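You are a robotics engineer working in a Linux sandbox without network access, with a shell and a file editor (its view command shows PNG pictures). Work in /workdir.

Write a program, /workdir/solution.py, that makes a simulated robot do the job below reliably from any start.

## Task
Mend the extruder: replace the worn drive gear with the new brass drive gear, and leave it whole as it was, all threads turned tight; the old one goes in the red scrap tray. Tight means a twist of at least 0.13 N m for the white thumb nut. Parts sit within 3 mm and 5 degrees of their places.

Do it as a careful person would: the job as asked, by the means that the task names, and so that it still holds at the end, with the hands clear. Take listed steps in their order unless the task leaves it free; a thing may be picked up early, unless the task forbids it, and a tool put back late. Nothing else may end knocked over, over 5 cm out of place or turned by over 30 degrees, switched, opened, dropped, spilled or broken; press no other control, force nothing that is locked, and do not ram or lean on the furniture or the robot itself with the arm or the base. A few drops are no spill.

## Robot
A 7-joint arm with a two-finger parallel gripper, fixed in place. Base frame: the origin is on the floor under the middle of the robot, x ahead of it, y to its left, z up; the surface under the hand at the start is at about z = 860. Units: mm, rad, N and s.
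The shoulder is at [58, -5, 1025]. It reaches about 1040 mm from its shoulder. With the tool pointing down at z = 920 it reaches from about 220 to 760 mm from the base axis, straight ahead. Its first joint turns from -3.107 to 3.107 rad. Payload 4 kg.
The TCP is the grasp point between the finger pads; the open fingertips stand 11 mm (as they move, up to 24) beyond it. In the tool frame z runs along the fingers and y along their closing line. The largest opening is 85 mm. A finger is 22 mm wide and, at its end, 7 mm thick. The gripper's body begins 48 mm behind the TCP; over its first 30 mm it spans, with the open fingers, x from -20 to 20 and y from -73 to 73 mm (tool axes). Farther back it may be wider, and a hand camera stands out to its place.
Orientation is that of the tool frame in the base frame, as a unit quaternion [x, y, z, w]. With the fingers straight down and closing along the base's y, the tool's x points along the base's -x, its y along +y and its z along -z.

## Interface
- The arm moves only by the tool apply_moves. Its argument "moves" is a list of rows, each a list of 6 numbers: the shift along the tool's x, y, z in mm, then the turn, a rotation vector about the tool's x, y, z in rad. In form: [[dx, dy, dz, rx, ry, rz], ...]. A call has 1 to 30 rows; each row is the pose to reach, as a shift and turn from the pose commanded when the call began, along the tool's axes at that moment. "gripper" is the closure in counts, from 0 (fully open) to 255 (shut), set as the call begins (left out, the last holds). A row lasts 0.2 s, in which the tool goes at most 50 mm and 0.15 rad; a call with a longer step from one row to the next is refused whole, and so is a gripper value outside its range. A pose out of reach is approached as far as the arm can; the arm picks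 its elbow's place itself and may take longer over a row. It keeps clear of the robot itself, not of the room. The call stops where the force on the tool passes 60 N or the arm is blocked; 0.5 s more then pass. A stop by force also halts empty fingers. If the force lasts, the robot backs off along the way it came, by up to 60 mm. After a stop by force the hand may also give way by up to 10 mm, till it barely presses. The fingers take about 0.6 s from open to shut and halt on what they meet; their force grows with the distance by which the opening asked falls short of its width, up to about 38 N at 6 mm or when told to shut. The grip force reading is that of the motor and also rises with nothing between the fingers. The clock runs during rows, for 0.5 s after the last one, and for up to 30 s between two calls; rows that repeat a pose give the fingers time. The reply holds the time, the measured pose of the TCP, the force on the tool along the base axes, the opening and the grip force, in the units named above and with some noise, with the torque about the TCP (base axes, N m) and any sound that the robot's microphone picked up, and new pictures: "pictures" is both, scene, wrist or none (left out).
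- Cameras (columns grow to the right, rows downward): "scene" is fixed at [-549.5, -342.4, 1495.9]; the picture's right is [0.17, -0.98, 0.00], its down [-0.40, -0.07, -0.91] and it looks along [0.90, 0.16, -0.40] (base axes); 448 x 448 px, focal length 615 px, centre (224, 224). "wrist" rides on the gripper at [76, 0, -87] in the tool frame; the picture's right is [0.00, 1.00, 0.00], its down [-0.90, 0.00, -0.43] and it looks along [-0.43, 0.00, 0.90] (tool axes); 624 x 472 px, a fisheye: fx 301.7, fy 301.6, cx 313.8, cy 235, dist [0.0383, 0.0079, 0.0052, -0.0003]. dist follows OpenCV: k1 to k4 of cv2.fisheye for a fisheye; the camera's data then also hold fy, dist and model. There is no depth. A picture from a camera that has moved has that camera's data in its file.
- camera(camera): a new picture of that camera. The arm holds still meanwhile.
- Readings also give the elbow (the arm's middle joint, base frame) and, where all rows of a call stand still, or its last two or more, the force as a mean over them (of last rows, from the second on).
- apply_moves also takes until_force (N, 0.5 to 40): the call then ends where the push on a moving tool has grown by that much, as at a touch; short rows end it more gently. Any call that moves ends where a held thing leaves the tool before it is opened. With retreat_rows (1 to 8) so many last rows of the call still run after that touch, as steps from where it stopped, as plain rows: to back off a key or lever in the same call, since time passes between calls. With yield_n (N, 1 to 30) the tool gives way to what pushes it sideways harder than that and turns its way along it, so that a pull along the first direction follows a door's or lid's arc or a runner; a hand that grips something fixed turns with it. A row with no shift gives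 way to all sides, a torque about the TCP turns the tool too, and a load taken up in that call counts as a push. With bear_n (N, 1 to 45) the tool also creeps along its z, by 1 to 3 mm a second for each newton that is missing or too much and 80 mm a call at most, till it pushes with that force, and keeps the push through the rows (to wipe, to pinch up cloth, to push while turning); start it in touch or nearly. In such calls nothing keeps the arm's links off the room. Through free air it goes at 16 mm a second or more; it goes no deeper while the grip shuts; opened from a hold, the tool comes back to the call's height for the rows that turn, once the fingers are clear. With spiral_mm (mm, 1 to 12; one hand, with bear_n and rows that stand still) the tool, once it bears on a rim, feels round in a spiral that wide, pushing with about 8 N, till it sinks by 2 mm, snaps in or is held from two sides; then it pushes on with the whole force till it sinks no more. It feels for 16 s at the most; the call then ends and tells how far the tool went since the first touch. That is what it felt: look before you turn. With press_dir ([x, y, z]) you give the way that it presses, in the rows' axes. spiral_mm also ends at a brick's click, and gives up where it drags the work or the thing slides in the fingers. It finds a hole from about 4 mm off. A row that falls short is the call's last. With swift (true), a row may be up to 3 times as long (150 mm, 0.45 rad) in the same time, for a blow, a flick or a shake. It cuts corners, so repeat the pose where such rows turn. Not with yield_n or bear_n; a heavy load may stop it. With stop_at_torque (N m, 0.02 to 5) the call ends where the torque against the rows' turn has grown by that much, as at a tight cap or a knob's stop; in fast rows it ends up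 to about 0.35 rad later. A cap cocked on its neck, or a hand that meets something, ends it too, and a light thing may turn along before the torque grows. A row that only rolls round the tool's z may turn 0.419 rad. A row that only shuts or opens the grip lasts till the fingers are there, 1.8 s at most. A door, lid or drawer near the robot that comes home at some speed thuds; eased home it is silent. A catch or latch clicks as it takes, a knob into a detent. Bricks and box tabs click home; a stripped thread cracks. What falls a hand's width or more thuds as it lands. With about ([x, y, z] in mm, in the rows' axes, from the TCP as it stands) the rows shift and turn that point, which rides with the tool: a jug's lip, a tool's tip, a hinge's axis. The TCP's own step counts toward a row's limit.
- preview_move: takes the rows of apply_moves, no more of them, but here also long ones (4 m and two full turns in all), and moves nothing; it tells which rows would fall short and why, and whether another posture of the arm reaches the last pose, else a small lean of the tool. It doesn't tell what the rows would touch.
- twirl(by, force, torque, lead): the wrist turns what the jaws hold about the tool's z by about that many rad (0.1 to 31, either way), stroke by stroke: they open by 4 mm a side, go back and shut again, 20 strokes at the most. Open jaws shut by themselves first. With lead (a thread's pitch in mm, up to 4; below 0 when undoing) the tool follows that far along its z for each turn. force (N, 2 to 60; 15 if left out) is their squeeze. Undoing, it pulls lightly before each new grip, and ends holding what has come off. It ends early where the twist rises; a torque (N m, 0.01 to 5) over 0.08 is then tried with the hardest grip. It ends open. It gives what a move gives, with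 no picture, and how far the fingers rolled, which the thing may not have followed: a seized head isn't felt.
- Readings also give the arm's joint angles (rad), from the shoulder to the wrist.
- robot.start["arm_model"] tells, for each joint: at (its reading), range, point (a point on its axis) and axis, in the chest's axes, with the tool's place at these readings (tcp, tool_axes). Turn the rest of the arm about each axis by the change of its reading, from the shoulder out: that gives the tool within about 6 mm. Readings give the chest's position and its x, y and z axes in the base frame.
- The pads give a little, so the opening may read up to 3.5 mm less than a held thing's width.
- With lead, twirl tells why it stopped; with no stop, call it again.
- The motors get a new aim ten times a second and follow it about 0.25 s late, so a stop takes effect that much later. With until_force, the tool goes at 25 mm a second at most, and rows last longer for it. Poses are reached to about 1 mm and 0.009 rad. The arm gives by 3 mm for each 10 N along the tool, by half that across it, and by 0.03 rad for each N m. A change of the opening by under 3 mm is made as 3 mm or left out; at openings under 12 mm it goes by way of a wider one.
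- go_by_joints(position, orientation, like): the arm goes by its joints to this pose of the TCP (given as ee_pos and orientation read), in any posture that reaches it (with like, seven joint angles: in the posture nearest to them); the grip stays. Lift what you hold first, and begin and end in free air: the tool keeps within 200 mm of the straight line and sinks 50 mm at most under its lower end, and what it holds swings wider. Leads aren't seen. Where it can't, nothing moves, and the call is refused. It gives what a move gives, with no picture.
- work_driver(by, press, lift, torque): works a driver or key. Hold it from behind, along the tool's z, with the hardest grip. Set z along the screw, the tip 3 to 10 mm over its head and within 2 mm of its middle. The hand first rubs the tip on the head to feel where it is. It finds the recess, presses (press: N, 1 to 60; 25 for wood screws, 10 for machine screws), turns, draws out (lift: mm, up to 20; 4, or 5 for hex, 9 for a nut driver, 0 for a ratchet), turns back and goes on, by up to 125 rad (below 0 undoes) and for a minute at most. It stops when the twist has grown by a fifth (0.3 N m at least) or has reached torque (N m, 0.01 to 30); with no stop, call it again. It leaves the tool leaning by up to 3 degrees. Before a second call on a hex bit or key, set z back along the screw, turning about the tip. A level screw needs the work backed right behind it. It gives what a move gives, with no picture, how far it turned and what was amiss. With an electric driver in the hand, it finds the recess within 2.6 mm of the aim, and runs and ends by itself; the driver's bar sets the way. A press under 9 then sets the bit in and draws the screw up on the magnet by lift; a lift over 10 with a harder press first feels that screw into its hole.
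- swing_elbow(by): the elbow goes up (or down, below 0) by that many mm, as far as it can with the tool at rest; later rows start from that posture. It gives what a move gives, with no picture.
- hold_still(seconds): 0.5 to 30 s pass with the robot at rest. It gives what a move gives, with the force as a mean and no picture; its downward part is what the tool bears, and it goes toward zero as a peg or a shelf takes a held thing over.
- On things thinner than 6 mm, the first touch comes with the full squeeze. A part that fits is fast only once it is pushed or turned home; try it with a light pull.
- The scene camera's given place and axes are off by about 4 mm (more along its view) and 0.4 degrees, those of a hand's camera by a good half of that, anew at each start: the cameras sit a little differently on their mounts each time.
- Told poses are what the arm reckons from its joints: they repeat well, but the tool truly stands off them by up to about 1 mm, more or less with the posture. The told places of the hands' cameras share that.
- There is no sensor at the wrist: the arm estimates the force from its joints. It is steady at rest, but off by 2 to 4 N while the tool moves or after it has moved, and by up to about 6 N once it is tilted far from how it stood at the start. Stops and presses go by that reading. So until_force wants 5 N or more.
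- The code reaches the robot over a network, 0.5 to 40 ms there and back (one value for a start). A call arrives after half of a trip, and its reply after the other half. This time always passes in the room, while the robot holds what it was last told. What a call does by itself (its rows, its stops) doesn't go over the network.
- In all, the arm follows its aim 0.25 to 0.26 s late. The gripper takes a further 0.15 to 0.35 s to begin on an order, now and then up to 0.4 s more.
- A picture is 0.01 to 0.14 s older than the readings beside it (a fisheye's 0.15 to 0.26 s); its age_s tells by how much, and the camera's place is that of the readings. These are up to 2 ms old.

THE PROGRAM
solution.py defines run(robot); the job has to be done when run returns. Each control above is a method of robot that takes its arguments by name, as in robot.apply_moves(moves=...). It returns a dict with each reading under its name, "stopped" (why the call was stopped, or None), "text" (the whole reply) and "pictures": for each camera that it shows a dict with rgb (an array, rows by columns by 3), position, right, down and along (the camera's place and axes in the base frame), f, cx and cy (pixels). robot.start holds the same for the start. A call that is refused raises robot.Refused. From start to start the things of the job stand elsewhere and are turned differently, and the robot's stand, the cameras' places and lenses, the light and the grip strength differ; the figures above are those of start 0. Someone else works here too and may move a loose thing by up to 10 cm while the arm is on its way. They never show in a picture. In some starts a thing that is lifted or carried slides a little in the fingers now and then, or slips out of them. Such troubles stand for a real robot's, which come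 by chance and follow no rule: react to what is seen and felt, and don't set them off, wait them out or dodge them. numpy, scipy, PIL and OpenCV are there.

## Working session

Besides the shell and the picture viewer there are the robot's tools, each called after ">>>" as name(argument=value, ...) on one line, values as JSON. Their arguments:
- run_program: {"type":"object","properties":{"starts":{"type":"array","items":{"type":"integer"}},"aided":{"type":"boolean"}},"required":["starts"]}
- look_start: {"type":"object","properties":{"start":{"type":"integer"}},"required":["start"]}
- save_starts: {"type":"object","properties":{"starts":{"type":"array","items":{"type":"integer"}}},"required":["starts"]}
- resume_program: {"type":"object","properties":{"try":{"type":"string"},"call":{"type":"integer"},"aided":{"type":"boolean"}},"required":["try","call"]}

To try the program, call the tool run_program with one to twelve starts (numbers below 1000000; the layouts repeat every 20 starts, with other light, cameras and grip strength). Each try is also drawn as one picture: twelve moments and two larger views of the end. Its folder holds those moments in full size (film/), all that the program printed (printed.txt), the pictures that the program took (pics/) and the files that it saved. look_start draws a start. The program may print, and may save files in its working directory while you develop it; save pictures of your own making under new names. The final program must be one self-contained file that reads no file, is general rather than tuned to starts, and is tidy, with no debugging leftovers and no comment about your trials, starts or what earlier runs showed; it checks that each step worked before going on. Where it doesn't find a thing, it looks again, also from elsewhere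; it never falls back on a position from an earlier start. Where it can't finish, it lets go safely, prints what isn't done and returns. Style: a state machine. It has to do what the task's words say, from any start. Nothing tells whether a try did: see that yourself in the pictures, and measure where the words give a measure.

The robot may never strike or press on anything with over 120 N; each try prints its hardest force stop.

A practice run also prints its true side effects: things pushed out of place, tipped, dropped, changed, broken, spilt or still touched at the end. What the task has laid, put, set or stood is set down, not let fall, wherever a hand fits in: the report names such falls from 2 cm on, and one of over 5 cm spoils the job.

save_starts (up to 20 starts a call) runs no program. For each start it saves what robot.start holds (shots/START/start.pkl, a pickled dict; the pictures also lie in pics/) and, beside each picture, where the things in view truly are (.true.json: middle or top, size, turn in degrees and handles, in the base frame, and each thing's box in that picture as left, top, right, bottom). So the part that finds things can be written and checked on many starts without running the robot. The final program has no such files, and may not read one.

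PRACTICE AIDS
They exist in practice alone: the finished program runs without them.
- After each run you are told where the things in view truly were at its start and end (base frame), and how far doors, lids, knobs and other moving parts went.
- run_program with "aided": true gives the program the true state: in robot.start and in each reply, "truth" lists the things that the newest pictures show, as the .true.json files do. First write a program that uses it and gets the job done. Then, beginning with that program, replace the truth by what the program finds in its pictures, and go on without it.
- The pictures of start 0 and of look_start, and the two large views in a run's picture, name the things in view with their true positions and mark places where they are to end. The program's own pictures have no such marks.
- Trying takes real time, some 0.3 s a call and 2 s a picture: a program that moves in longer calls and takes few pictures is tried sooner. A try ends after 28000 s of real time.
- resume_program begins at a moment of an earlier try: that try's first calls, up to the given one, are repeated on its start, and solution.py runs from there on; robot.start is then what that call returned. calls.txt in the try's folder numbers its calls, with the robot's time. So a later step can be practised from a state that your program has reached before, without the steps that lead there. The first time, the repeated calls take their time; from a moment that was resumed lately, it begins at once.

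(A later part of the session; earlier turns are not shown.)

>>> run_program(starts=[1000,1001,1002,1003,1004,1005,1006,1007,1008,1009])

```text
start 1000: the program ran to its end; ended at 1115 s after 312 calls; force stops 0; side effects: none; picture: runs/030_start1000/film.png
truly, at the start (base frame, mm): extruder body middle [607.0, -134.0, 914.0], turned -125.0 degrees; brass drive gear middle [438.0, -268.0, 877.0], turned -135.0 degrees; idler bearing middle [607.0, -149.0, 931.0], turned -125.0 degrees; extruder cover middle [614.0, -138.0, 945.0], turned -125.0 degrees; white thumb nut middle [634.0, -109.0, 955.0], turned -125.0 degrees; white thumb nut middle [593.0, -168.0, 955.0], turned -125.0 degrees; worn drive gear middle [619.0, -130.0, 931.0], turned -125.0 degrees; red scrap tray top [388.0, -360.0, 873.0], turned -135.0 degrees; scrap tray middle [388.0, -360.0, 881.0], turned -135.0 degrees; extruder kit board middle [541.0, -209.0, 868.0], turned -135.0 degrees; extruder leaflet middle [691.0, -337.0, 980.0], turned -135.0 degrees; amplifier board middle [523.0, -509.0, 865.0], turned -135.0 degrees; relay board middle [463.0, -569.0, 865.0], turned -135.0 degrees
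truly, at the end (base frame, mm): extruder body middle [608.0, -134.0, 914.0], turned -124.0 degrees; brass drive gear middle [620.0, -130.0, 931.0], turned -64.0 degrees; idler bearing middle [607.0, -148.0, 931.0], turned -124.0 degrees; extruder cover middle [614.0, -137.0, 945.0], turned -125.0 degrees; white thumb nut middle [635.0, -108.0, 955.0], turned -154.0 degrees; white thumb nut middle [594.0, -168.0, 955.0], turned -152.0 degrees; worn drive gear middle [387.0, -360.0, 881.0], turned -135.0 degrees; red scrap tray top [387.0, -359.0, 873.0], turned -135.0 degrees; extruder kit board middle [541.0, -209.0, 868.0], turned -135.0 degrees; extruder leaflet middle [691.0, -337.0, 980.0], turned -135.0 degrees; motor test stand flywheel middle [890.0, -168.0, 920.0], turned to -0.0 degrees (shut 0.0, open 360.0); motor test stand middle [898.0, -177.0, 897.0], turned -135.0 degrees; scrap tray middle [387.0, -359.0, 881.0], turned -135.0 degrees; potentiometer middle [868.0, 56.0, 873.0], turned -35.0 degrees; test lead middle [932.0, -272.0, 880.0]; test lead middle [953.0, -251.0, 880.0]
truly, parts that move: motor test stand flywheel turns from 0 (shut) to 360 (open) degrees: -0 at the start, -0 to -0 on the way, -0 at the end; cell tester test button slides from 0 (shut) to 2 (open) mm: -0 at the start, -0 to -0 on the way, -0 at the end
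first thumb nut: tight at 0.30 N m
second thumb nut: tight at 0.26 N m
The extruder is mended.

start 1001: the program ran to its end; ended at 1107 s after 299 calls; force stops 0; side effects: none; picture: runs/030_start1001/film.png
truly, at the start (base frame, mm): extruder body middle [461.0, -266.0, 914.0], turned -145.0 degrees; brass drive gear middle [376.0, -315.0, 877.0], turned -135.0 degrees; extruder cover middle [466.0, -273.0, 945.0], turned -145.0 degrees; white thumb nut middle [495.0, -252.0, 955.0], turned -145.0 degrees; white thumb nut middle [436.0, -293.0, 955.0], turned -145.0 degrees; worn drive gear middle [474.0, -267.0, 931.0], turned -145.0 degrees; red scrap tray top [327.0, -408.0, 873.0], turned -135.0 degrees; extruder kit board middle [478.0, -255.0, 868.0], turned -135.0 degrees; scrap tray middle [327.0, -408.0, 881.0], turned -135.0 degrees; extruder leaflet middle [612.0, -399.0, 980.0], turned -135.0 degrees
truly, at the end (base frame, mm): extruder body middle [460.0, -266.0, 914.0], turned -145.0 degrees; brass drive gear middle [473.0, -267.0, 931.0], turned -143.0 degrees; extruder cover middle [465.0, -273.0, 945.0], turned -144.0 degrees; white thumb nut middle [494.0, -252.0, 955.0], turned -173.0 degrees; white thumb nut middle [435.0, -293.0, 955.0], turned -176.0 degrees; worn drive gear middle [325.0, -408.0, 881.0], turned -134.0 degrees; red scrap tray top [327.0, -408.0, 873.0], turned -135.0 degrees; extruder kit board middle [478.0, -255.0, 868.0], turned -135.0 degrees; extruder leaflet middle [612.0, -399.0, 980.0], turned -135.0 degrees; scrap tray middle [327.0, -408.0, 881.0], turned -135.0 degrees; amplifier board middle [453.0, -580.0, 865.0], turned -135.0 degrees; motor test stand flywheel middle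 [819.0, -239.0, 920.0], turned to -0.0 degrees (shut 0.0, open 360.0); motor test stand middle [827.0, -247.0, 897.0], turned -135.0 degrees; relay board middle [393.0, -640.0, 865.0], turned -135.0 degrees
truly, parts that move: motor test stand flywheel turns from 0 (shut) to 360 (open) degrees: -0 at the start, -0 to -0 on the way, -0 at the end; cell tester test button slides from 0 (shut) to 2 (open) mm: -0 at the start, -0 to -0 on the way, -0 at the end
first thumb nut: tight at 0.24 N m
second thumb nut: tight at 0.25 N m
The extruder is mended.

start 1002: the program ran to its end; ended at 1093 s after 311 calls; force stops 0; side effects: none; picture: runs/030_start1002/film.png
truly, at the start (base frame, mm): extruder body middle [557.0, -236.0, 914.0], turned -146.0 degrees; brass drive gear middle [470.0, -298.0, 877.0], turned -135.0 degrees; idler bearing middle [551.0, -249.0, 931.0], turned -146.0 degrees; extruder cover middle [561.0, -242.0, 945.0], turned -146.0 degrees; white thumb nut middle [591.0, -222.0, 955.0], turned -146.0 degrees; white thumb nut middle [532.0, -263.0, 955.0], turned -146.0 degrees; worn drive gear middle [570.0, -237.0, 931.0], turned -146.0 degrees; red scrap tray top [420.0, -389.0, 873.0], turned -135.0 degrees
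truly, at the end (base frame, mm): extruder body middle [557.0, -236.0, 914.0], turned -146.0 degrees; brass drive gear middle [570.0, -237.0, 931.0], turned -146.0 degrees; idler bearing middle [551.0, -249.0, 931.0], turned -146.0 degrees; extruder cover middle [561.0, -242.0, 945.0], turned -146.0 degrees; white thumb nut middle [591.0, -222.0, 955.0], turned -176.0 degrees; white thumb nut middle [532.0, -262.0, 955.0], turned -175.0 degrees; worn drive gear middle [420.0, -389.0, 881.0], turned -135.0 degrees; red scrap tray top [420.0, -389.0, 873.0], turned -135.0 degrees; extruder kit board middle [573.0, -238.0, 868.0], turned -135.0 degrees; extruder leaflet middle [726.0, -372.0, 980.0], turned -135.0 degrees; scrap tray middle [420.0, -389.0, 881.0], turned -135.0 degrees; amplifier board middle [559.0, -544.0, 865.0], turned -135.0 degrees; motor test stand middle [933.0, -212.0, 897.0], turned -135.0 degrees; relay board middle [499.0, -604.0, 865.0], turned -135.0 degrees
truly, parts that move: motor test stand flywheel turns from 0 (shut) to 360 (open) degrees: -0 at the start, -0 to -0 on the way, -0 at the end
first thumb nut: tight at 0.19 N m
second thumb nut: tight at 0.26 N m
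The extruder is mended.

start 1003: the program ran to its end; ended at 1117 s after 313 calls; force stops 0; side effects: none; picture: runs/030_start1003/film.png
truly, at the start (base frame, mm): extruder body middle [506.0, -238.0, 914.0], turned -125.0 degrees; brass drive gear middle [366.0, -324.0, 877.0], turned -136.0 degrees; idler bearing middle [505.0, -253.0, 931.0], turned -125.0 degrees; extruder cover middle [512.0, -243.0, 945.0], turned -125.0 degrees; white thumb nut middle [533.0, -213.0, 955.0], turned -125.0 degrees; white thumb nut middle [492.0, -272.0, 955.0], turned -125.0 degrees; worn drive gear middle [518.0, -235.0, 931.0], turned -125.0 degrees; red scrap tray top [315.0, -414.0, 873.0], turned -136.0 degrees; extruder kit board middle [470.0, -266.0, 868.0], turned -136.0 degrees
truly, at the end (base frame, mm): extruder body middle [507.0, -238.0, 914.0], turned -125.0 degrees; brass drive gear middle [519.0, -235.0, 931.0], turned -124.0 degrees; idler bearing middle [506.0, -253.0, 931.0], turned -125.0 degrees; extruder cover middle [514.0, -242.0, 945.0], turned -125.0 degrees; white thumb nut middle [534.0, -214.0, 955.0], turned -156.0 degrees; white thumb nut middle [492.0, -272.0, 955.0], turned -154.0 degrees; worn drive gear middle [314.0, -414.0, 881.0], turned -137.0 degrees; red scrap tray top [315.0, -414.0, 873.0], turned -136.0 degrees; extruder kit board middle [471.0, -266.0, 868.0], turned -136.0 degrees; extruder leaflet middle [620.0, -408.0, 980.0], turned -135.0 degrees; scrap tray middle [315.0, -414.0, 881.0], turned -136.0 degrees; motor test stand flywheel middle [819.0, -239.0, 920.0], turned to -0.0 degrees (shut 0.0, open 360.0); motor test stand middle [827.0, -247.0, 897.0], turned -135.0 degrees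; potentiometer middle [747.0, -40.0, 873.0], turned -13.0 degrees; test lead middle [861.0, -342.0, 880.0]; test lead middle [883.0, -322.0, 880.0]
truly, parts that move: motor test stand flywheel turns from 0 (shut) to 360 (open) degrees: -0 at the start, -0 to -0 on the way, -0 at the end
first thumb nut: tight at 0.21 N m
second thumb nut: tight at 0.34 N m
The extruder is mended.

start 1004: the program ran to its end; ended at 1092 s after 302 calls; force stops 0; side effects: none; picture: runs/030_start1004/film.png
truly, at the start (base frame, mm): extruder body middle [640.0, -252.0, 914.0], turned -143.0 degrees; brass drive gear middle [455.0, -373.0, 877.0], turned -137.0 degrees; idler bearing middle [634.0, -266.0, 931.0], turned -143.0 degrees; extruder cover middle [644.0, -258.0, 945.0], turned -143.0 degrees; white thumb nut middle [673.0, -237.0, 955.0], turned -143.0 degrees; white thumb nut middle [615.0, -280.0, 955.0], turned -143.0 degrees; worn drive gear middle [652.0, -252.0, 931.0], turned -143.0 degrees; red scrap tray top [403.0, -463.0, 873.0], turned -137.0 degrees; extruder kit board middle [559.0, -315.0, 868.0], turned -137.0 degrees
truly, at the end (base frame, mm): extruder body middle [639.0, -253.0, 914.0], turned -143.0 degrees; brass drive gear middle [652.0, -253.0, 931.0], turned -143.0 degrees; idler bearing middle [634.0, -267.0, 931.0], turned -143.0 degrees; extruder cover middle [644.0, -259.0, 945.0], turned -143.0 degrees; white thumb nut middle [673.0, -237.0, 955.0], turned -172.0 degrees; white thumb nut middle [615.0, -280.0, 955.0], turned -171.0 degrees; worn drive gear middle [403.0, -463.0, 881.0], turned -137.0 degrees; red scrap tray top [403.0, -463.0, 873.0], turned -137.0 degrees; extruder kit board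 middle [559.0, -315.0, 868.0], turned -137.0 degrees; extruder leaflet middle [691.0, -478.0, 980.0], turned -135.0 degrees; motor test stand flywheel middle [890.0, -310.0, 920.0], turned to -0.0 degrees (shut 0.0, open 360.0); potentiometer middle [846.0, -135.0, 873.0], turned -49.0 degrees; motor test stand middle [898.0, -318.0, 897.0], turned -135.0 degrees; scrap tray middle [403.0, -463.0, 881.0], turned -137.0 degrees; test lead middle [932.0, -413.0, 880.0]; test lead middle [953.0, -393.0, 880.0]
truly, parts that move: motor test stand flywheel turns from 0 (shut) to 360 (open) degrees: -0 at the start, -0 to -0 on the way, -0 at the end; cell tester test button slides from 0 (shut) to 2 (open) mm: -0 at the start, -0 to -0 on the way, -0 at the end
first thumb nut: tight at 0.25 N m
second thumb nut: tight at 0.23 N m
The extruder is mended.

start 1005: the program ran to its end; ended at 1115 s after 315 calls; force stops 0; side effects: none; picture: runs/030_start1005/film.png
truly, at the start (base frame, mm): extruder body middle [650.0, -132.0, 914.0], turned -170.0 degrees; brass drive gear middle [502.0, -249.0, 877.0], turned -136.0 degrees; idler bearing middle [639.0, -142.0, 931.0], turned -170.0 degrees; extruder cover middle [652.0, -140.0, 945.0], turned -170.0 degrees; white thumb nut middle [687.0, -133.0, 955.0], turned -170.0 degrees; white thumb nut middle [616.0, -146.0, 955.0], turned -170.0 degrees; worn drive gear middle [662.0, -138.0, 931.0], turned -170.0 degrees; red scrap tray top [452.0, -341.0, 873.0], turned -136.0 degrees; extruder kit board middle [606.0, -190.0, 868.0], turned -136.0 degrees
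truly, at the end (base frame, mm): extruder body middle [650.0, -131.0, 914.0], turned -169.0 degrees; brass drive gear middle [661.0, -138.0, 931.0], turned -168.0 degrees; idler bearing middle [639.0, -142.0, 931.0], turned -169.0 degrees; extruder cover middle [651.0, -139.0, 945.0], turned -169.0 degrees; white thumb nut middle [687.0, -133.0, 955.0], turned 160.0 degrees; white thumb nut middle [616.0, -146.0, 955.0], turned 162.0 degrees; worn drive gear middle [452.0, -341.0, 881.0], turned -135.0 degrees; extruder kit board middle [605.0, -190.0, 868.0], turned -136.0 degrees; extruder leaflet middle [761.0, -337.0, 980.0], turned -135.0 degrees; scrap tray middle [452.0, -340.0, 881.0], turned -136.0 degrees; motor test stand flywheel middle [960.0, -168.0, 920.0], turned to -0.0 degrees (shut 0.0, open 360.0); potentiometer middle [891.0, 7.0, 873.0], turned -2.0 degrees; motor test stand middle [969.0, -176.0, 897.0], turned -135.0 degrees
truly, parts that move: motor test stand flywheel turns from 0 (shut) to 360 (open) degrees: -0 at the start, -0 to -0 on the way, -0 at the end; cell tester test button slides from 0 (shut) to 2 (open) mm: -0 at the start, -0 to -0 on the way, -0 at the end
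first thumb nut: tight at 0.21 N m
second thumb nut: tight at 0.43 N m
The extruder is mended.

start 1006: the program ran to its end; ended at 1090 s after 308 calls; force stops 0; side effects: none; picture: runs/030_start1006/film.png
truly, at the start (base frame, mm): extruder body middle [549.0, -147.0, 914.0], turned -137.0 degrees; brass drive gear middle [418.0, -207.0, 877.0], turned -135.0 degrees; idler bearing middle [545.0, -161.0, 931.0], turned -137.0 degrees; extruder cover middle [554.0, -152.0, 945.0], turned -137.0 degrees; white thumb nut middle [580.0, -128.0, 955.0], turned -137.0 degrees; white thumb nut middle [528.0, -177.0, 955.0], turned -137.0 degrees; worn drive gear middle [562.0, -146.0, 931.0], turned -137.0 degrees; red scrap tray top [369.0, -299.0, 873.0], turned -135.0 degrees; scrap tray middle [369.0, -299.0, 881.0], turned -135.0 degrees
truly, at the end (base frame, mm): extruder body middle [549.0, -147.0, 914.0], turned -136.0 degrees; brass drive gear middle [562.0, -146.0, 931.0], turned -135.0 degrees; idler bearing middle [546.0, -162.0, 931.0], turned -136.0 degrees; extruder cover middle [555.0, -152.0, 945.0], turned -136.0 degrees; white thumb nut middle [581.0, -127.0, 955.0], turned -165.0 degrees; white thumb nut middle [529.0, -177.0, 955.0], turned -163.0 degrees; worn drive gear middle [369.0, -300.0, 881.0], turned -135.0 degrees; red scrap tray top [369.0, -299.0, 873.0], turned -135.0 degrees; extruder kit board middle [520.0, -146.0, 868.0], turned -135.0 degrees; extruder leaflet middle [655.0, -302.0, 980.0], turned -135.0 degrees; scrap tray middle [369.0, -299.0, 881.0], turned -135.0 degrees; motor test stand flywheel middle [854.0, -133.0, 920.0], turned to -0.0 degrees (shut 0.0, open 360.0); potentiometer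 middle [820.0, -24.0, 873.0], turned -17.0 degrees; motor test stand middle [863.0, -141.0, 897.0], turned -135.0 degrees; amplifier board middle [488.0, -474.0, 865.0], turned -135.0 degrees; test lead middle [896.0, -237.0, 880.0]
truly, parts that move: motor test stand flywheel turns from 0 (shut) to 360 (open) degrees: -0 at the start, -0 to -0 on the way, -0 at the end; cell tester test button slides from 0 (shut) to 2 (open) mm: -0 at the start, -0 to -0 on the way, -0 at the end
first thumb nut: tight at 0.27 N m
second thumb nut: tight at 0.25 N m
The extruder is mended.

start 1007: the program ran to its end; ended at 1099 s after 305 calls; force stops 0; side effects: none; picture: runs/030_start1007/film.png
truly, at the start (base frame, mm): extruder body middle [517.0, -284.0, 914.0], turned -167.0 degrees; brass drive gear middle [341.0, -411.0, 877.0], turned -136.0 degrees; idler bearing middle [506.0, -295.0, 931.0], turned -167.0 degrees; extruder cover middle [518.0, -292.0, 945.0], turned -167.0 degrees; white thumb nut middle [553.0, -284.0, 955.0], turned -167.0 degrees; white thumb nut middle [483.0, -300.0, 955.0], turned -167.0 degrees; worn drive gear middle [528.0, -290.0, 931.0], turned -167.0 degrees; red scrap tray top [289.0, -502.0, 873.0], turned -136.0 degrees; extruder kit board middle [445.0, -353.0, 868.0], turned -136.0 degrees
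truly, at the end (base frame, mm): extruder body middle [517.0, -284.0, 914.0], turned -168.0 degrees; brass drive gear middle [528.0, -289.0, 931.0], turned -167.0 degrees; idler bearing middle [506.0, -294.0, 931.0], turned -168.0 degrees; extruder cover middle [519.0, -291.0, 945.0], turned -167.0 degrees; white thumb nut middle [553.0, -284.0, 955.0], turned 159.0 degrees; white thumb nut middle [483.0, -299.0, 955.0], turned 160.0 degrees; worn drive gear middle [289.0, -502.0, 881.0], turned -136.0 degrees; red scrap tray top [290.0, -501.0, 873.0], turned -136.0 degrees; extruder kit board middle [445.0, -353.0, 868.0], turned -136.0 degrees; extruder leaflet middle [620.0, -478.0, 980.0], turned -135.0 degrees; motor test stand flywheel middle [819.0, -309.0, 920.0], turned to -0.0 degrees (shut 0.0, open 360.0); scrap tray middle [290.0, -501.0, 881.0], turned -136.0 degrees; motor test stand middle [827.0, -318.0, 897.0], turned -135.0 degrees; potentiometer middle [824.0, -193.0, 873.0], turned -38.0 degrees; amplifier board middle [453.0, -650.0, 865.0], turned -135.0 degrees
truly, parts that move: motor test stand flywheel turns from 0 (shut) to 360 (open) degrees: -0 at the start, -0 to -0 on the way, -0 at the end; cell tester test button slides from 0 (shut) to 2 (open) mm: -0 at the start, -0 to -0 on the way, -0 at the end
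first thumb nut: tight at 0.33 N m
second thumb nut: tight at 0.33 N m
The extruder is mended.

start 1008: the program ran to its end; ended at 1131 s after 435 calls; force stops 0; side effects: none; picture: runs/030_start1008/film.png
truly, at the start (base frame, mm): extruder body middle [572.0, -124.0, 914.0], turned -133.0 degrees; brass drive gear middle [429.0, -191.0, 877.0], turned -136.0 degrees; idler bearing middle [569.0, -138.0, 931.0], turned -133.0 degrees; extruder cover middle [578.0, -129.0, 945.0], turned -133.0 degrees; white thumb nut middle [603.0, -103.0, 955.0], turned -133.0 degrees; white thumb nut middle [553.0, -155.0, 955.0], turned -133.0 degrees; worn drive gear middle [585.0, -122.0, 931.0], turned -133.0 degrees; red scrap tray top [378.0, -282.0, 873.0], turned -136.0 degrees; extruder kit board middle [533.0, -133.0, 868.0], turned -136.0 degrees; scrap tray middle [378.0, -282.0, 881.0], turned -136.0 degrees
truly, at the end (base frame, mm): extruder body middle [572.0, -124.0, 914.0], turned -133.0 degrees; brass drive gear middle [585.0, -122.0, 931.0], turned -133.0 degrees; idler bearing middle [569.0, -138.0, 931.0], turned -133.0 degrees; extruder cover middle [565.0, -64.0, 903.0], turned -137.0 degrees; white thumb nut middle [631.0, -73.0, 875.0], turned -125.0 degrees; white thumb nut middle [486.0, -156.0, 875.0], turned -136.0 degrees; worn drive gear middle [378.0, -282.0, 881.0], turned -136.0 degrees; red scrap tray top [378.0, -282.0, 873.0], turned -136.0 degrees; scrap tray middle [378.0, -282.0, 881.0], turned -136.0 degrees; extruder kit board middle [533.0, -133.0, 868.0], turned -136.0 degrees; extruder leaflet middle [691.0, -266.0, 980.0], turned -135.0 degrees; amplifier board middle [523.0, -438.0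, 865.0], turned -135.0 degrees; relay board middle [463.0, -498.0, 865.0], turned -135.0 degrees; iron lead middle [635.0, -507.0, 867.0]; terminal block middle [389.0, -551.0, 867.0], turned 25.0 degrees; solder reel middle [485.0, -626.0, 874.0], turned -45.0 degrees
truly, parts that move: motor test stand flywheel turns from 0 (shut) to 360 (open) degrees: -0 at the start, -0 to -0 on the way, -0 at the end; cell tester test button slides from 0 (shut) to 2 (open) mm: -0 at the start, -0 to -0 on the way, -0 at the end; bench supply power button slides from 0 (shut) to 2 (open) mm: -0 at the start, -0 to -0 on the way, -0 at the end
PARK, first thumb nut: it slipped out of the fingers
PUT_ON, cover: it slipped out of the fingers
SEARCH, cover: it isn't to be seen
SEARCH, cover: it isn't to be seen
SEARCH, cover: it isn't to be seen
SEARCH, cover: it isn't to be seen
SEARCH, cover: it isn't to be seen
Not done: the cover isn't back on.
Not done: the first thumb nut isn't back on and tight.
Not done: the second thumb nut isn't back on and tight.
Gave up before the job was done.

start 1009: the program ran to its end; ended at 1118 s after 314 calls; force stops 0; side effects: none; picture: runs/030_start1009/film.png
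truly, at the start (base frame, mm): extruder body middle [460.0, -144.0, 914.0], turned -146.0 degrees; brass drive gear middle [286.0, -275.0, 877.0], turned -134.0 degrees; idler bearing middle [454.0, -157.0, 931.0], turned -146.0 degrees; extruder cover middle [465.0, -150.0, 945.0], turned -146.0 degrees; white thumb nut middle [494.0, -130.0, 955.0], turned -146.0 degrees; white thumb nut middle [435.0, -171.0, 955.0], turned -146.0 degrees; worn drive gear middle [473.0, -145.0, 931.0], turned -146.0 degrees; red scrap tray top [237.0, -368.0, 873.0], turned -134.0 degrees; extruder kit board middle [388.0, -214.0, 868.0], turned -134.0 degrees; scrap tray middle [237.0, -368.0, 881.0], turned -134.0 degrees; extruder leaflet middle [514.0, -372.0, 980.0], turned -135.0 degrees; amplifier board middle [347.0, -544.0, 865.0], turned -135.0 degrees
truly, at the end (base frame, mm): extruder body middle [460.0, -144.0, 914.0], turned -146.0 degrees; brass drive gear middle [472.0, -145.0, 931.0], turned -146.0 degrees; idler bearing middle [454.0, -157.0, 931.0], turned -146.0 degrees; extruder cover middle [464.0, -150.0, 945.0], turned -146.0 degrees; white thumb nut middle [494.0, -130.0, 955.0], turned -174.0 degrees; white thumb nut middle [434.0, -170.0, 955.0], turned -173.0 degrees; worn drive gear middle [237.0, -367.0, 881.0], turned -134.0 degrees; red scrap tray top [237.0, -368.0, 873.0], turned -134.0 degrees; extruder kit board middle [388.0, -214.0, 868.0], turned -134.0 degrees; extruder leaflet middle [514.0, -372.0, 980.0], turned -135.0 degrees; motor test stand flywheel middle [713.0, -203.0, 920.0], turned to -0.0 degrees (shut 0.0, open 360.0); potentiometer middle [662.0, -8.0, 873.0], turned -33.0 degrees; motor test stand middle [721.0,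 -212.0, 897.0], turned -135.0 degrees; scrap tray middle [237.0, -368.0, 881.0], turned -134.0 degrees; test lead middle [755.0, -307.0, 880.0]; test lead middle [777.0, -286.0, 880.0]
truly, parts that move: motor test stand flywheel turns from 0 (shut) to 360 (open) degrees: -0 at the start, -0 to -0 on the way, -0 at the end; cell tester test button slides from 0 (shut) to 2 (open) mm: -0 at the start, -0 to -0 on the way, -0 at the end
first thumb nut: tight at 0.27 N m
second thumb nut: tight at 0.22 N m
The extruder is mended.
```

```bash
cd /workdir; md5sum solution.py; wc -l solution.py; ls runs/030_start1008 | head -30; ls runs/030_start1008/film | head -30; cat runs/030_start1008/printed.txt; ls runs/030_start1008/pics | tail -60
```

```text
035edc075055903d792a8c5d0428e262  solution.py
1420 solution.py
calls.txt
film
film.png
pics
printed.txt
solution.py
00_0s.png
01_19s.png
02_37s.png
03_57s.png
04_267s.png
05_434s.png
06_555s.png
07_655s.png
08_775s.png
09_864s.png
10_1011s.png
11_1131s.png
PARK, first thumb nut: it slipped out of the fingers
PUT_ON, cover: it slipped out of the fingers
SEARCH, cover: it isn't to be seen
SEARCH, cover: it isn't to be seen
SEARCH, cover: it isn't to be seen
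SEARCH, cover: it isn't to be seen
SEARCH, cover: it isn't to be seen
Not done: the cover isn't back on.
Not done: the first thumb nut isn't back on and tight.
Not done: the second thumb nut isn't back on and tight.
Gave up before the job was done.
370_wrist.json
370_wrist.png
373_wrist.json
373_wrist.png
375_wrist.json
375_wrist.png
379_wrist.json
379_wrist.png
382_wrist.json
382_wrist.png
385_wrist.json
385_wrist.png
388_wrist.json
388_wrist.png
391_wrist.json
391_wrist.png
394_wrist.json
394_wrist.png
397_wrist.json
397_wrist.png
400_wrist.json
400_wrist.png
404_wrist.json
404_wrist.png
409_wrist.json
409_wrist.png
412_wrist.json
412_wrist.png
415_wrist.json
415_wrist.png
418_wrist.json
418_wrist.png
421_wrist.json
421_wrist.png
424_wrist.json
424_wrist.png
427_wrist.json
427_wrist.png
430_wrist.json
430_wrist.png
434_wrist.json
434_wrist.png
437_wrist.json
437_wrist.png
440_wrist.json
440_wrist.png
443_wrist.json
443_wrist.png
448_wrist.json
448_wrist.png
451_wrist.json
451_wrist.png
454_wrist.json
454_wrist.png
457_wrist.json
457_wrist.png
461_wrist.json
461_wrist.png
464_wrist.json
464_wrist.png
```

View /workdir/runs/030_start1008/film.png

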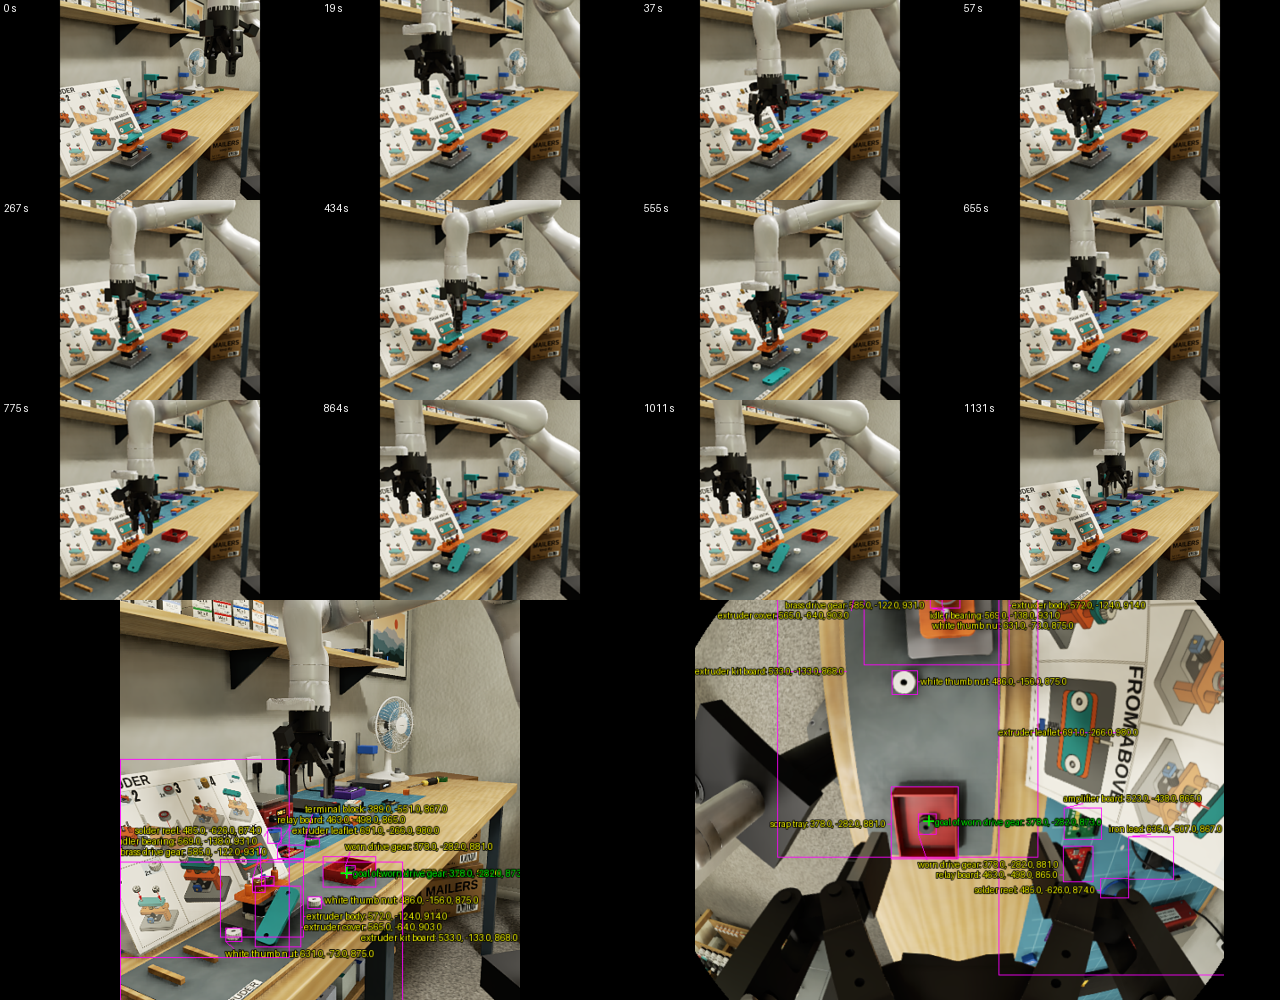

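```bash
cd /workdir; cat src/a_head.py src/b_vision.py
```

```text
"""Mend the extruder: swap its worn drive gear for the brass one.

Lengths are in mm, angles in rad, forces in N. A pose is [x, y, z, yaw] in the base frame, z being
the height of the thing's top face.
"""
from collections import Counter
from contextlib import suppress
from copy import copy
from enum import Enum
from itertools import product

import cv2
import numpy as np
from scipy import ndimage
from scipy.optimize import least_squares
from scipy.spatial import cKDTree
from scipy.spatial.transform import Rotation

# Heights of the bench and of the kit's faces over it.
BENCH = 860.0
MAT_TOP = BENCH + 9
TRAY_FLOOR, TRAY_RIM = MAT_TOP + 4, MAT_TOP + 24
BASE_TOP, PLATE_TOP = MAT_TOP + 12, MAT_TOP + 54
GEAR_TOP, COVER_TOP, STUD_TOP, NUT_TOP = PLATE_TOP + 16, PLATE_TOP + 26, PLATE_TOP + 37, PLATE_TOP + 39
# Places along the extruder's plate, from its middle.
STUD_X, SHAFT_X, IDLER_X = 36.0, 10.0, 12.5

# ---------------------------------------------------------------- geometry

UP = np.array([0.0, 0.0, 1.0])
FINGERS_DOWN = Rotation.from_quat([0, 1, 0, 0])


def heading(angle):
    angle = np.asarray(angle, float)
    return np.stack([np.cos(angle), np.sin(angle), np.zeros_like(angle)], -1)


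def wrap(angle, period=2 * np.pi):
    return (angle + period / 2) % period - period / 2


def turned(points, yaw):
    c, s = np.cos(yaw), np.sin(yaw)
    return np.asarray(points, float) @ np.array([[c, s, 0], [-s, c, 0], [0, 0, 1]])


def tilted(points, tilt):
    """Points turned about y, so that what was above the origin leans toward x."""
    return Rotation.from_euler("y", tilt).apply(points)


def outward(pose, points):
    """Points of a thing's own frame in the base frame."""
    return pose[:3] + turned(points, pose[3])


def inward(pose, points):
    """Points of the base frame in a thing's own frame."""
    return turned(np.asarray(points, float) - pose[:3], -pose[3])


def apart(a, b):
    return float(np.hypot(a[0] - b[0], a[1] - b[1]))


def box_distance(points, half_x, half_y):
    """Level distance of points from a rectangle about the origin, below 0 inside it."""
    dx, dy = np.abs(points[..., 0]) - half_x, np.abs(points[..., 1]) - half_y
    return np.hypot(np.maximum(dx, 0), np.maximum(dy, 0)) + np.minimum(np.maximum(dx, dy), 0)


def grid_about(centre, reach, cell):
    steps = np.arange(-round(reach / cell), round(reach / cell) + 1) * cell
    x, y = np.meshgrid(centre[0] + steps, centre[1] + steps)
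    return np.stack([x, y, np.full_like(x, centre[2])], -1)


# ---------------------------------------------------------------- the outlines of the parts

# A tone is the way the colour changes from outside an edge to inside it.
ANY = np.zeros(3)
LIGHT = np.full(3, 1 / 3)
TEAL = np.array([-0.8, 0.45, 0.35])
ORANGE = np.array([0.8, -0.2, -0.6])
RED = np.array([0.8, -0.6, -0.2])
NEAR, FAR, ALL = 1, -1, 0


def ring(radius, x=0.0):
    count = 64 if radius > 6 else 32
    normals = heading(np.arange(count) * 2 * np.pi / count)
    return radius * normals + [x, 0, 0], normals


def rounded(length, width, corner, step=2.0):
    points, normals = [], []
    half = np.array([length / 2 - corner, width / 2 - corner])
    for quarter in range(4):
        yaw = quarter * np.pi / 2
        a, b = half if quarter % 2 == 0 else half[::-1]
        along = np.linspace(-b, b, max(2, int(2 * b / step)))
        side = np.stack([np.full_like(along, a + corner), along, 0 * along], 1)
        arc = heading(np.linspace(0, np.pi / 2, int(1.6 * corner / step) + 2)[1:-1])
        points += [turned(side, yaw), turned(corner * arc + [a, b, 0], yaw)]
        normals += [np.tile(heading(yaw), (len(along), 1)), turned(arc, yaw)]
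    return np.vstack(points), np.vstack(normals)


class Shape:
    """Level edges of a thing. Each loop: outline, height, the side that shows it, tone."""

    def __init__(self, *loops):
        counts = [len(loop[0][0]) for loop in loops]
        self.points = np.vstack([loop[0][0] + loop[1] * UP for loop in loops])
        self.normals = np.vstack([loop[0][1] for loop in loops])
        self.side = np.repeat([loop[2] for loop in loops], counts)
        self.tone = np.repeat([loop[3] for loop in loops], counts, axis=0)

    def seen_from(self, eye):
        """For each bit of edge that shows: its point, its direction, its outward normal, its tone."""
        sight = eye - self.points
        facing = np.sum(sight * self.normals, 1) / np.linalg.norm(sight, axis=1)
        shown = np.where(self.side == NEAR, facing > 0.05, (self.side == ALL) | (facing <= 0.05))
        return np.stack([self.points, np.cross(UP, self.normals), self.normals, self.tone], 1)[shown]


class Drum:
    """Edges of a round part that leans toward -x. Each piece: its radius, where it begins and ends."""

    def __init__(self, degrees, bore, *pieces):
        self.lean, self.pieces = np.radians(degrees), pieces
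        rims = [(radius, z) for radius, *ends in pieces for z in ends]
        rims += [(bore, end(z for _, z in rims)) for end in (min, max)]
        self.rims = np.array([(point + z * UP, np.cross(UP, normal), normal)
                              for radius, z in rims for point, normal in zip(*ring(radius))])
        points = tilted(self.rims[:, 0], -self.lean)
        self.middle, self.height = -points[:, 2].max() * UP, np.ptp(points[:, 2])
        self.hull = points + self.middle

    def seen_from(self, eye):
        sight = tilted(eye - self.middle, self.lean) / np.linalg.norm(eye - self.middle)
        across = np.cross(UP, sight) / np.hypot(sight[0], sight[1])
        bits = np.vstack([self.rims, [(side * r * across + z * UP, UP, side * across) for r, low, high in self.pieces
                                      for z in np.arange(low + 0.5, high) for side in (-1, 1)]])
        rays = bits[:, :1] + np.geomspace(0.5, 24, 16)[:, None] * sight
        out, z = np.hypot(rays[..., 0], rays[..., 1]), rays[..., 2]
        hidden = np.any([(out < r - 0.1) & (low + 0.1 < z) & (z < high - 0.1) for r, low, high in self.pieces], (0, 2))
        points, directions, normals = (tilted(bits[~hidden, k], -self.lean) for k in range(3))
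        return np.stack([points + self.middle, directions, normals, 0 * points], 1)


NUT_SHAPE = Shape((ring(11.6), 0, FAR, LIGHT), (ring(11.6), 0, NEAR, ANY),
                  (ring(11.6), -8, NEAR, LIGHT), (ring(3.3), 0, ALL, -LIGHT))
GEAR_SHAPE = Shape((ring(9.8), 0, ALL, ANY), (ring(3.1), 0, ALL, ANY))
GEAR_RIM = Shape((ring(9.8), 0, ALL, ANY))
COVER_SHAPE = Shape((rounded(94, 34, 9), 0, FAR, TEAL), (rounded(94, 34, 9), -7.5, NEAR, TEAL),
                    (ring(3.5, -STUD_X), 0, ALL, -TEAL), (ring(3.5, STUD_X), 0, ALL, -TEAL))
PLATE_SHAPE = Shape((rounded(94, 46, 6), 0, FAR, ORANGE), (rounded(94, 46, 6), -6.7, NEAR, ORANGE))
TRAY_SHAPE = Shape((rounded(90, 75, 2, 3), 0, FAR, RED), (rounded(90, 75, 2, 3), -24, NEAR, RED))
MAT_SHAPE = Shape((rounded(548, 168, 4, 6), 0, ALL, -ORANGE))


# ---------------------------------------------------------------- pictures

# The median colour of a wide view of the room in plain light.
ROOM_COLOUR = np.array([152.0, 144.0, 133.0])


class View:
    """A picture of the wrist camera, with its colour cast and the camera's mount error taken out."""

    def __init__(self, picture, gains, mount, tcp, turn, opening):
        self.rgb = (picture["rgb"] * gains).astype(np.float32)
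        self.told_axes = np.array([picture[k] for k in ("right", "down", "along")], float)
        self.told_place = np.array(picture["position"], float)
        self.focal = np.array([picture["f"], picture["fy"]], float)
        self.centre = np.array([picture["cx"], picture["cy"]], float)
        self.dist = np.array(picture["dist"], float)
        self.tcp, self.turn = tcp, turn
        self.correct(mount)
        self.mask_hand(opening)

    def correct(self, mount):
        self.axes = Rotation.from_rotvec(mount[3:]).as_matrix() @ self.told_axes
        self.place = self.told_place + mount[:3] @ self.told_axes

    def balance(self):
        """The gains that would give this wide view the room's plain colour; it is never made darker."""
        rgb = self.rgb[self.clear > 0] + 1
        gains = ROOM_COLOUR / np.median(rgb[:, 1]) / np.median(rgb / rgb[:, 1:2], axis=0)
        return gains / min(gains[1], 1.0)

    def project(self, points):
        q = (np.asarray(points, float) - self.place) @ self.axes.T
        off_axis = np.hypot(q[..., 0], q[..., 1]) + 1e-9
        angle = np.minimum(np.arctan2(off_axis, q[..., 2]), 1.6)
        bent = angle * np.polyval([*self.dist[::-1], 1.0], angle * angle)
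        return q[..., :2] * (bent / off_axis)[..., None] * self.focal + self.centre

    def mask_hand(self, opening):
        """Mark the pixels that show the room, not the hand or the lens's dark corners."""
        v, u = np.indices(self.rgb.shape[:2])
        self.clear = (np.hypot(u - self.centre[0], v - self.centre[1]) < 1.15 * self.focal[0]).astype(np.uint8)
        self.clear[:2], self.clear[-2:], self.clear[:, :2], self.clear[:, -2:] = 0, 0, 0, 0
        pad, tip = opening / 2 - 0.8, fingertip(opening) + 0.5
        # Each block runs between two sections: half its width in x, its span in y, its z.
        blocks = [((12, pad, pad + 9.5, tip), (12, pad, pad + 9.5, tip - 38)),
                  ((9, pad + 4, pad + 11, tip - 10), (14, pad + 2, pad + 24, tip - 42)),
                  ((20, pad + 1, pad + 14, tip - 48), (20, 7, 22, -75)),
                  ((14, pad + 8, pad + 32, tip - 44), (14, 35, 78, -65)),
                  ((14, 0, 28, -47), (30, 0, 45, -85))]
        for block in blocks:
            for side in (-1, 1):
                corners = [(x, side * y, z) for half, y0, y1, z in np.linspace(*block, 5)
                           for x in (-half, half) for y in (y0, y1)]
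                self.clear = self.without(self.tcp + self.turn.apply(corners)).clear

    def silhouette(self, points):
        """The pixels that a solid round these points hides."""
        hull = cv2.convexHull(np.round(self.project(points)).astype(np.int32))
        return cv2.fillConvexPoly(np.zeros_like(self.clear), hull, 1)

    def without(self, points):
        """This view, less what a solid round these points hides."""
        view = copy(self)
        view.clear = self.clear & (1 - cv2.dilate(self.silhouette(points), None))
        return view

    def colours_about(self, points):
        """The colours on a solid round these points, and those in a band round it."""
        solid = self.silhouette(points)
        off = cv2.distanceTransform(1 - solid, cv2.DIST_L2, 3) / np.sqrt(solid.sum() + 1)
        return self.rgb[(solid & self.clear) > 0], self.rgb[(0.08 < off) & (off < 0.35) & (self.clear > 0)]

    def sample(self, pixels, image=None, mode=cv2.INTER_CUBIC):
        pixels = np.asarray(pixels, np.float32)
        grid = pixels.reshape(-1, pixels.shape[-2], 2)
        values = cv2.remap(self.rgb if image is None else image, grid, None, mode)
        return values.reshape(pixels.shape[:-1] + values.shape[2:])

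    def shows(self, points):
        return self.sample(self.project(points), self.clear, cv2.INTER_NEAREST) > 0

    def colours(self, points):
        return self.sample(self.project(points))

    def edges(self, points, directions, normals, tones, reach):
        """The strongest edge within reach pixels of each point: its pixel, normal and weight."""
        pixels = self.project(points)
        tangent = self.project(points + 0.1 * directions) - pixels
        across = np.stack([tangent[:, 1], -tangent[:, 0]], 1)
        across /= np.linalg.norm(across, axis=1)[:, None]
        across *= np.sign(np.sum(across * (self.project(points + 0.1 * normals) - pixels), 1))[:, None]
        steps = np.arange(-reach - 1, reach + 1.01, 0.25)
        profile = self.sample(pixels[:, None] + steps[None, :, None] * across[:, None])
        change = profile[:, :-8] - profile[:, 8:]
        strength = np.where(tones.any(1)[:, None], np.sum(change * tones[:, None], 2),
                            np.sqrt(np.mean(change ** 2, 2)))
        peak = np.argmax(strength[:, 1:-1], 1) + 1
        before, at, after = (strength[np.arange(len(peak)), peak + k] for k in (-1, 0, 1))
        between = np.clip(0.5 * (before - after) / np.minimum(before - 2 * at + after, -1e-6), -1, 1)
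        found = pixels + (steps[4:-4][peak] + 0.25 * between)[:, None] * across
        return found, across, np.clip(at / 24, 0, 1) * ((at >= before) & (at >= after) & (at > 4))


class Match:
    """The edges of a picture that go with a shape at a pose."""

    def __init__(self, view, shape, pose, reach):
        bits = shape.seen_from(inward(pose, view.place))
        shown = view.shows(outward(pose, bits[:, 0]))
        self.view, self.in_sight = view, shown.mean()
        self.points, directions, normals, tones = np.swapaxes(bits[shown], 0, 1)
        if shown.any():
            self.found, self.across, self.weight = view.edges(
                outward(pose, self.points), turned(directions, pose[3]), turned(normals, pose[3]), tones, reach)
        else:
            self.found, self.across, self.weight = np.zeros((0, 2)), np.zeros((0, 2)), np.zeros(0)

    def misfit(self, pose):
        return np.sum((self.view.project(outward(pose, self.points)) - self.found) * self.across, 1)

    def agrees(self, pose):
        return (self.weight > 0.25) & (np.abs(self.misfit(pose)) < 0.9)


# The ways in which a fit may move a pose.
SLIDING = np.array([[1, 0, 0, 0], [0, 1, 0, 0.0]])
TURNING = np.array([[1, 0, 0, 0], [0, 1, 0, 0], [0, 0, 0, 0.025]])


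def fit(views, shape, pose, ways=TURNING, first_reach=8):
    """Move a pose till the shape lies on the pictures' edges; also gives the share that agrees."""
    pose = np.array(pose, float)
    for reach in [reach for reach in (12, 8, 5, 3, 2, 1.5) if reach <= first_reach]:
        matches = [Match(view, shape, pose, reach) for view in views]
        if sum(m.in_sight for m in matches) < 0.25:
            return pose, 0.0

        def misfit(x):
            return np.concatenate([m.weight * m.misfit(pose + x @ ways) for m in matches] + [0.02 * x])

        pose = pose + least_squares(misfit, np.zeros(len(ways)), loss="cauchy", f_scale=0.25 * reach).x @ ways
    return pose, float(np.mean(np.concatenate([m.agrees(pose) for m in matches])))


def best_fit(views, shape, starts, ways):
    """The best of the fits from several poses, each tried with a wide and a narrow search for edges."""
    return max((fit(views, shape, start, ways, reach) for start in starts for reach in (12, 5)), key=lambda f: f[1])


def solve_mount(views, body):
    """The camera's mount error and the extruder's pose, from views all round the closed extruder."""
    shapes = (NUT_SHAPE, NUT_SHAPE, COVER_SHAPE)

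    def poses(x):
        now = body + [x[6], x[7], 0, x[8]]
        nuts = [np.r_[outward(now, [side * STUD_X, 0, NUT_TOP - PLATE_TOP]), 0] for side in (-1, 1)]
        return nuts + [now + [x[9], x[10], COVER_TOP - PLATE_TOP, x[11]]]

    def misfit(x, spread):
        for view in views:
            view.correct(x[:6])
        now = poses(x)
        errors = np.concatenate([m.weight * m.misfit(now[k]) for k, m in matches])
        return np.r_[np.sign(errors) * spread * np.sqrt(np.log1p((errors / spread) ** 2)), priors * x / scale]

    scale = np.array([2.5, 2.5, 2.5, 0.005, 0.005, 0.005, 1, 1, 0.02, 1, 1, 0.02])
    priors = np.array([1, 1, 1, 3, 3, 3, 0, 0, 0, 1, 1, 1.0])
    x = np.zeros(12)
    for view in views:
        view.correct(x[:6])
    for reach in (10, 7, 5, 3, 2, 2):
        matches = [(k, Match(view, shapes[k], pose, reach)) for view in views for k, pose in enumerate(poses(x))]
        x = least_squares(misfit, x, args=(0.25 * reach,), x_scale=scale).x
        misfit(x, 1.0)
    share = np.mean(np.concatenate([m.agrees(poses(x)[k]) for k, m in matches]))
    return x[:6], body + [x[6], x[7], 0, x[8]], float(share)


def fingertip(opening):
    """How far the fingertips stand beyond the TCP."""
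    return float(np.sqrt(57.0 ** 2 - (opening / 2 - 5.5) ** 2) - 33.0)


def hexagon_yaw(view, pose):
    """Direction of a corner of a gear's dark hexagonal bore."""
    angles = np.arange(120) * np.pi / 60
    points = pose[:3] + np.linspace(2.6, 3.6, 6)[:, None, None] * heading(angles)
    light = view.colours(points).mean(axis=(0, 2))
    return float(np.angle(np.mean(-light * np.exp(6j * angles))) / 6)


def tooth_yaw(view, pose):
    """Direction of the teeth of a gear that lies on its side."""
    light = view.colours(grid_about(pose - [0, 0, 1, 0], 4.5, 0.5)).mean(2)
    slope_y, slope_x = np.gradient(light)
    return float(np.angle(np.sum((slope_x + 1j * slope_y) ** 2)) / 2 + np.pi / 2)
```

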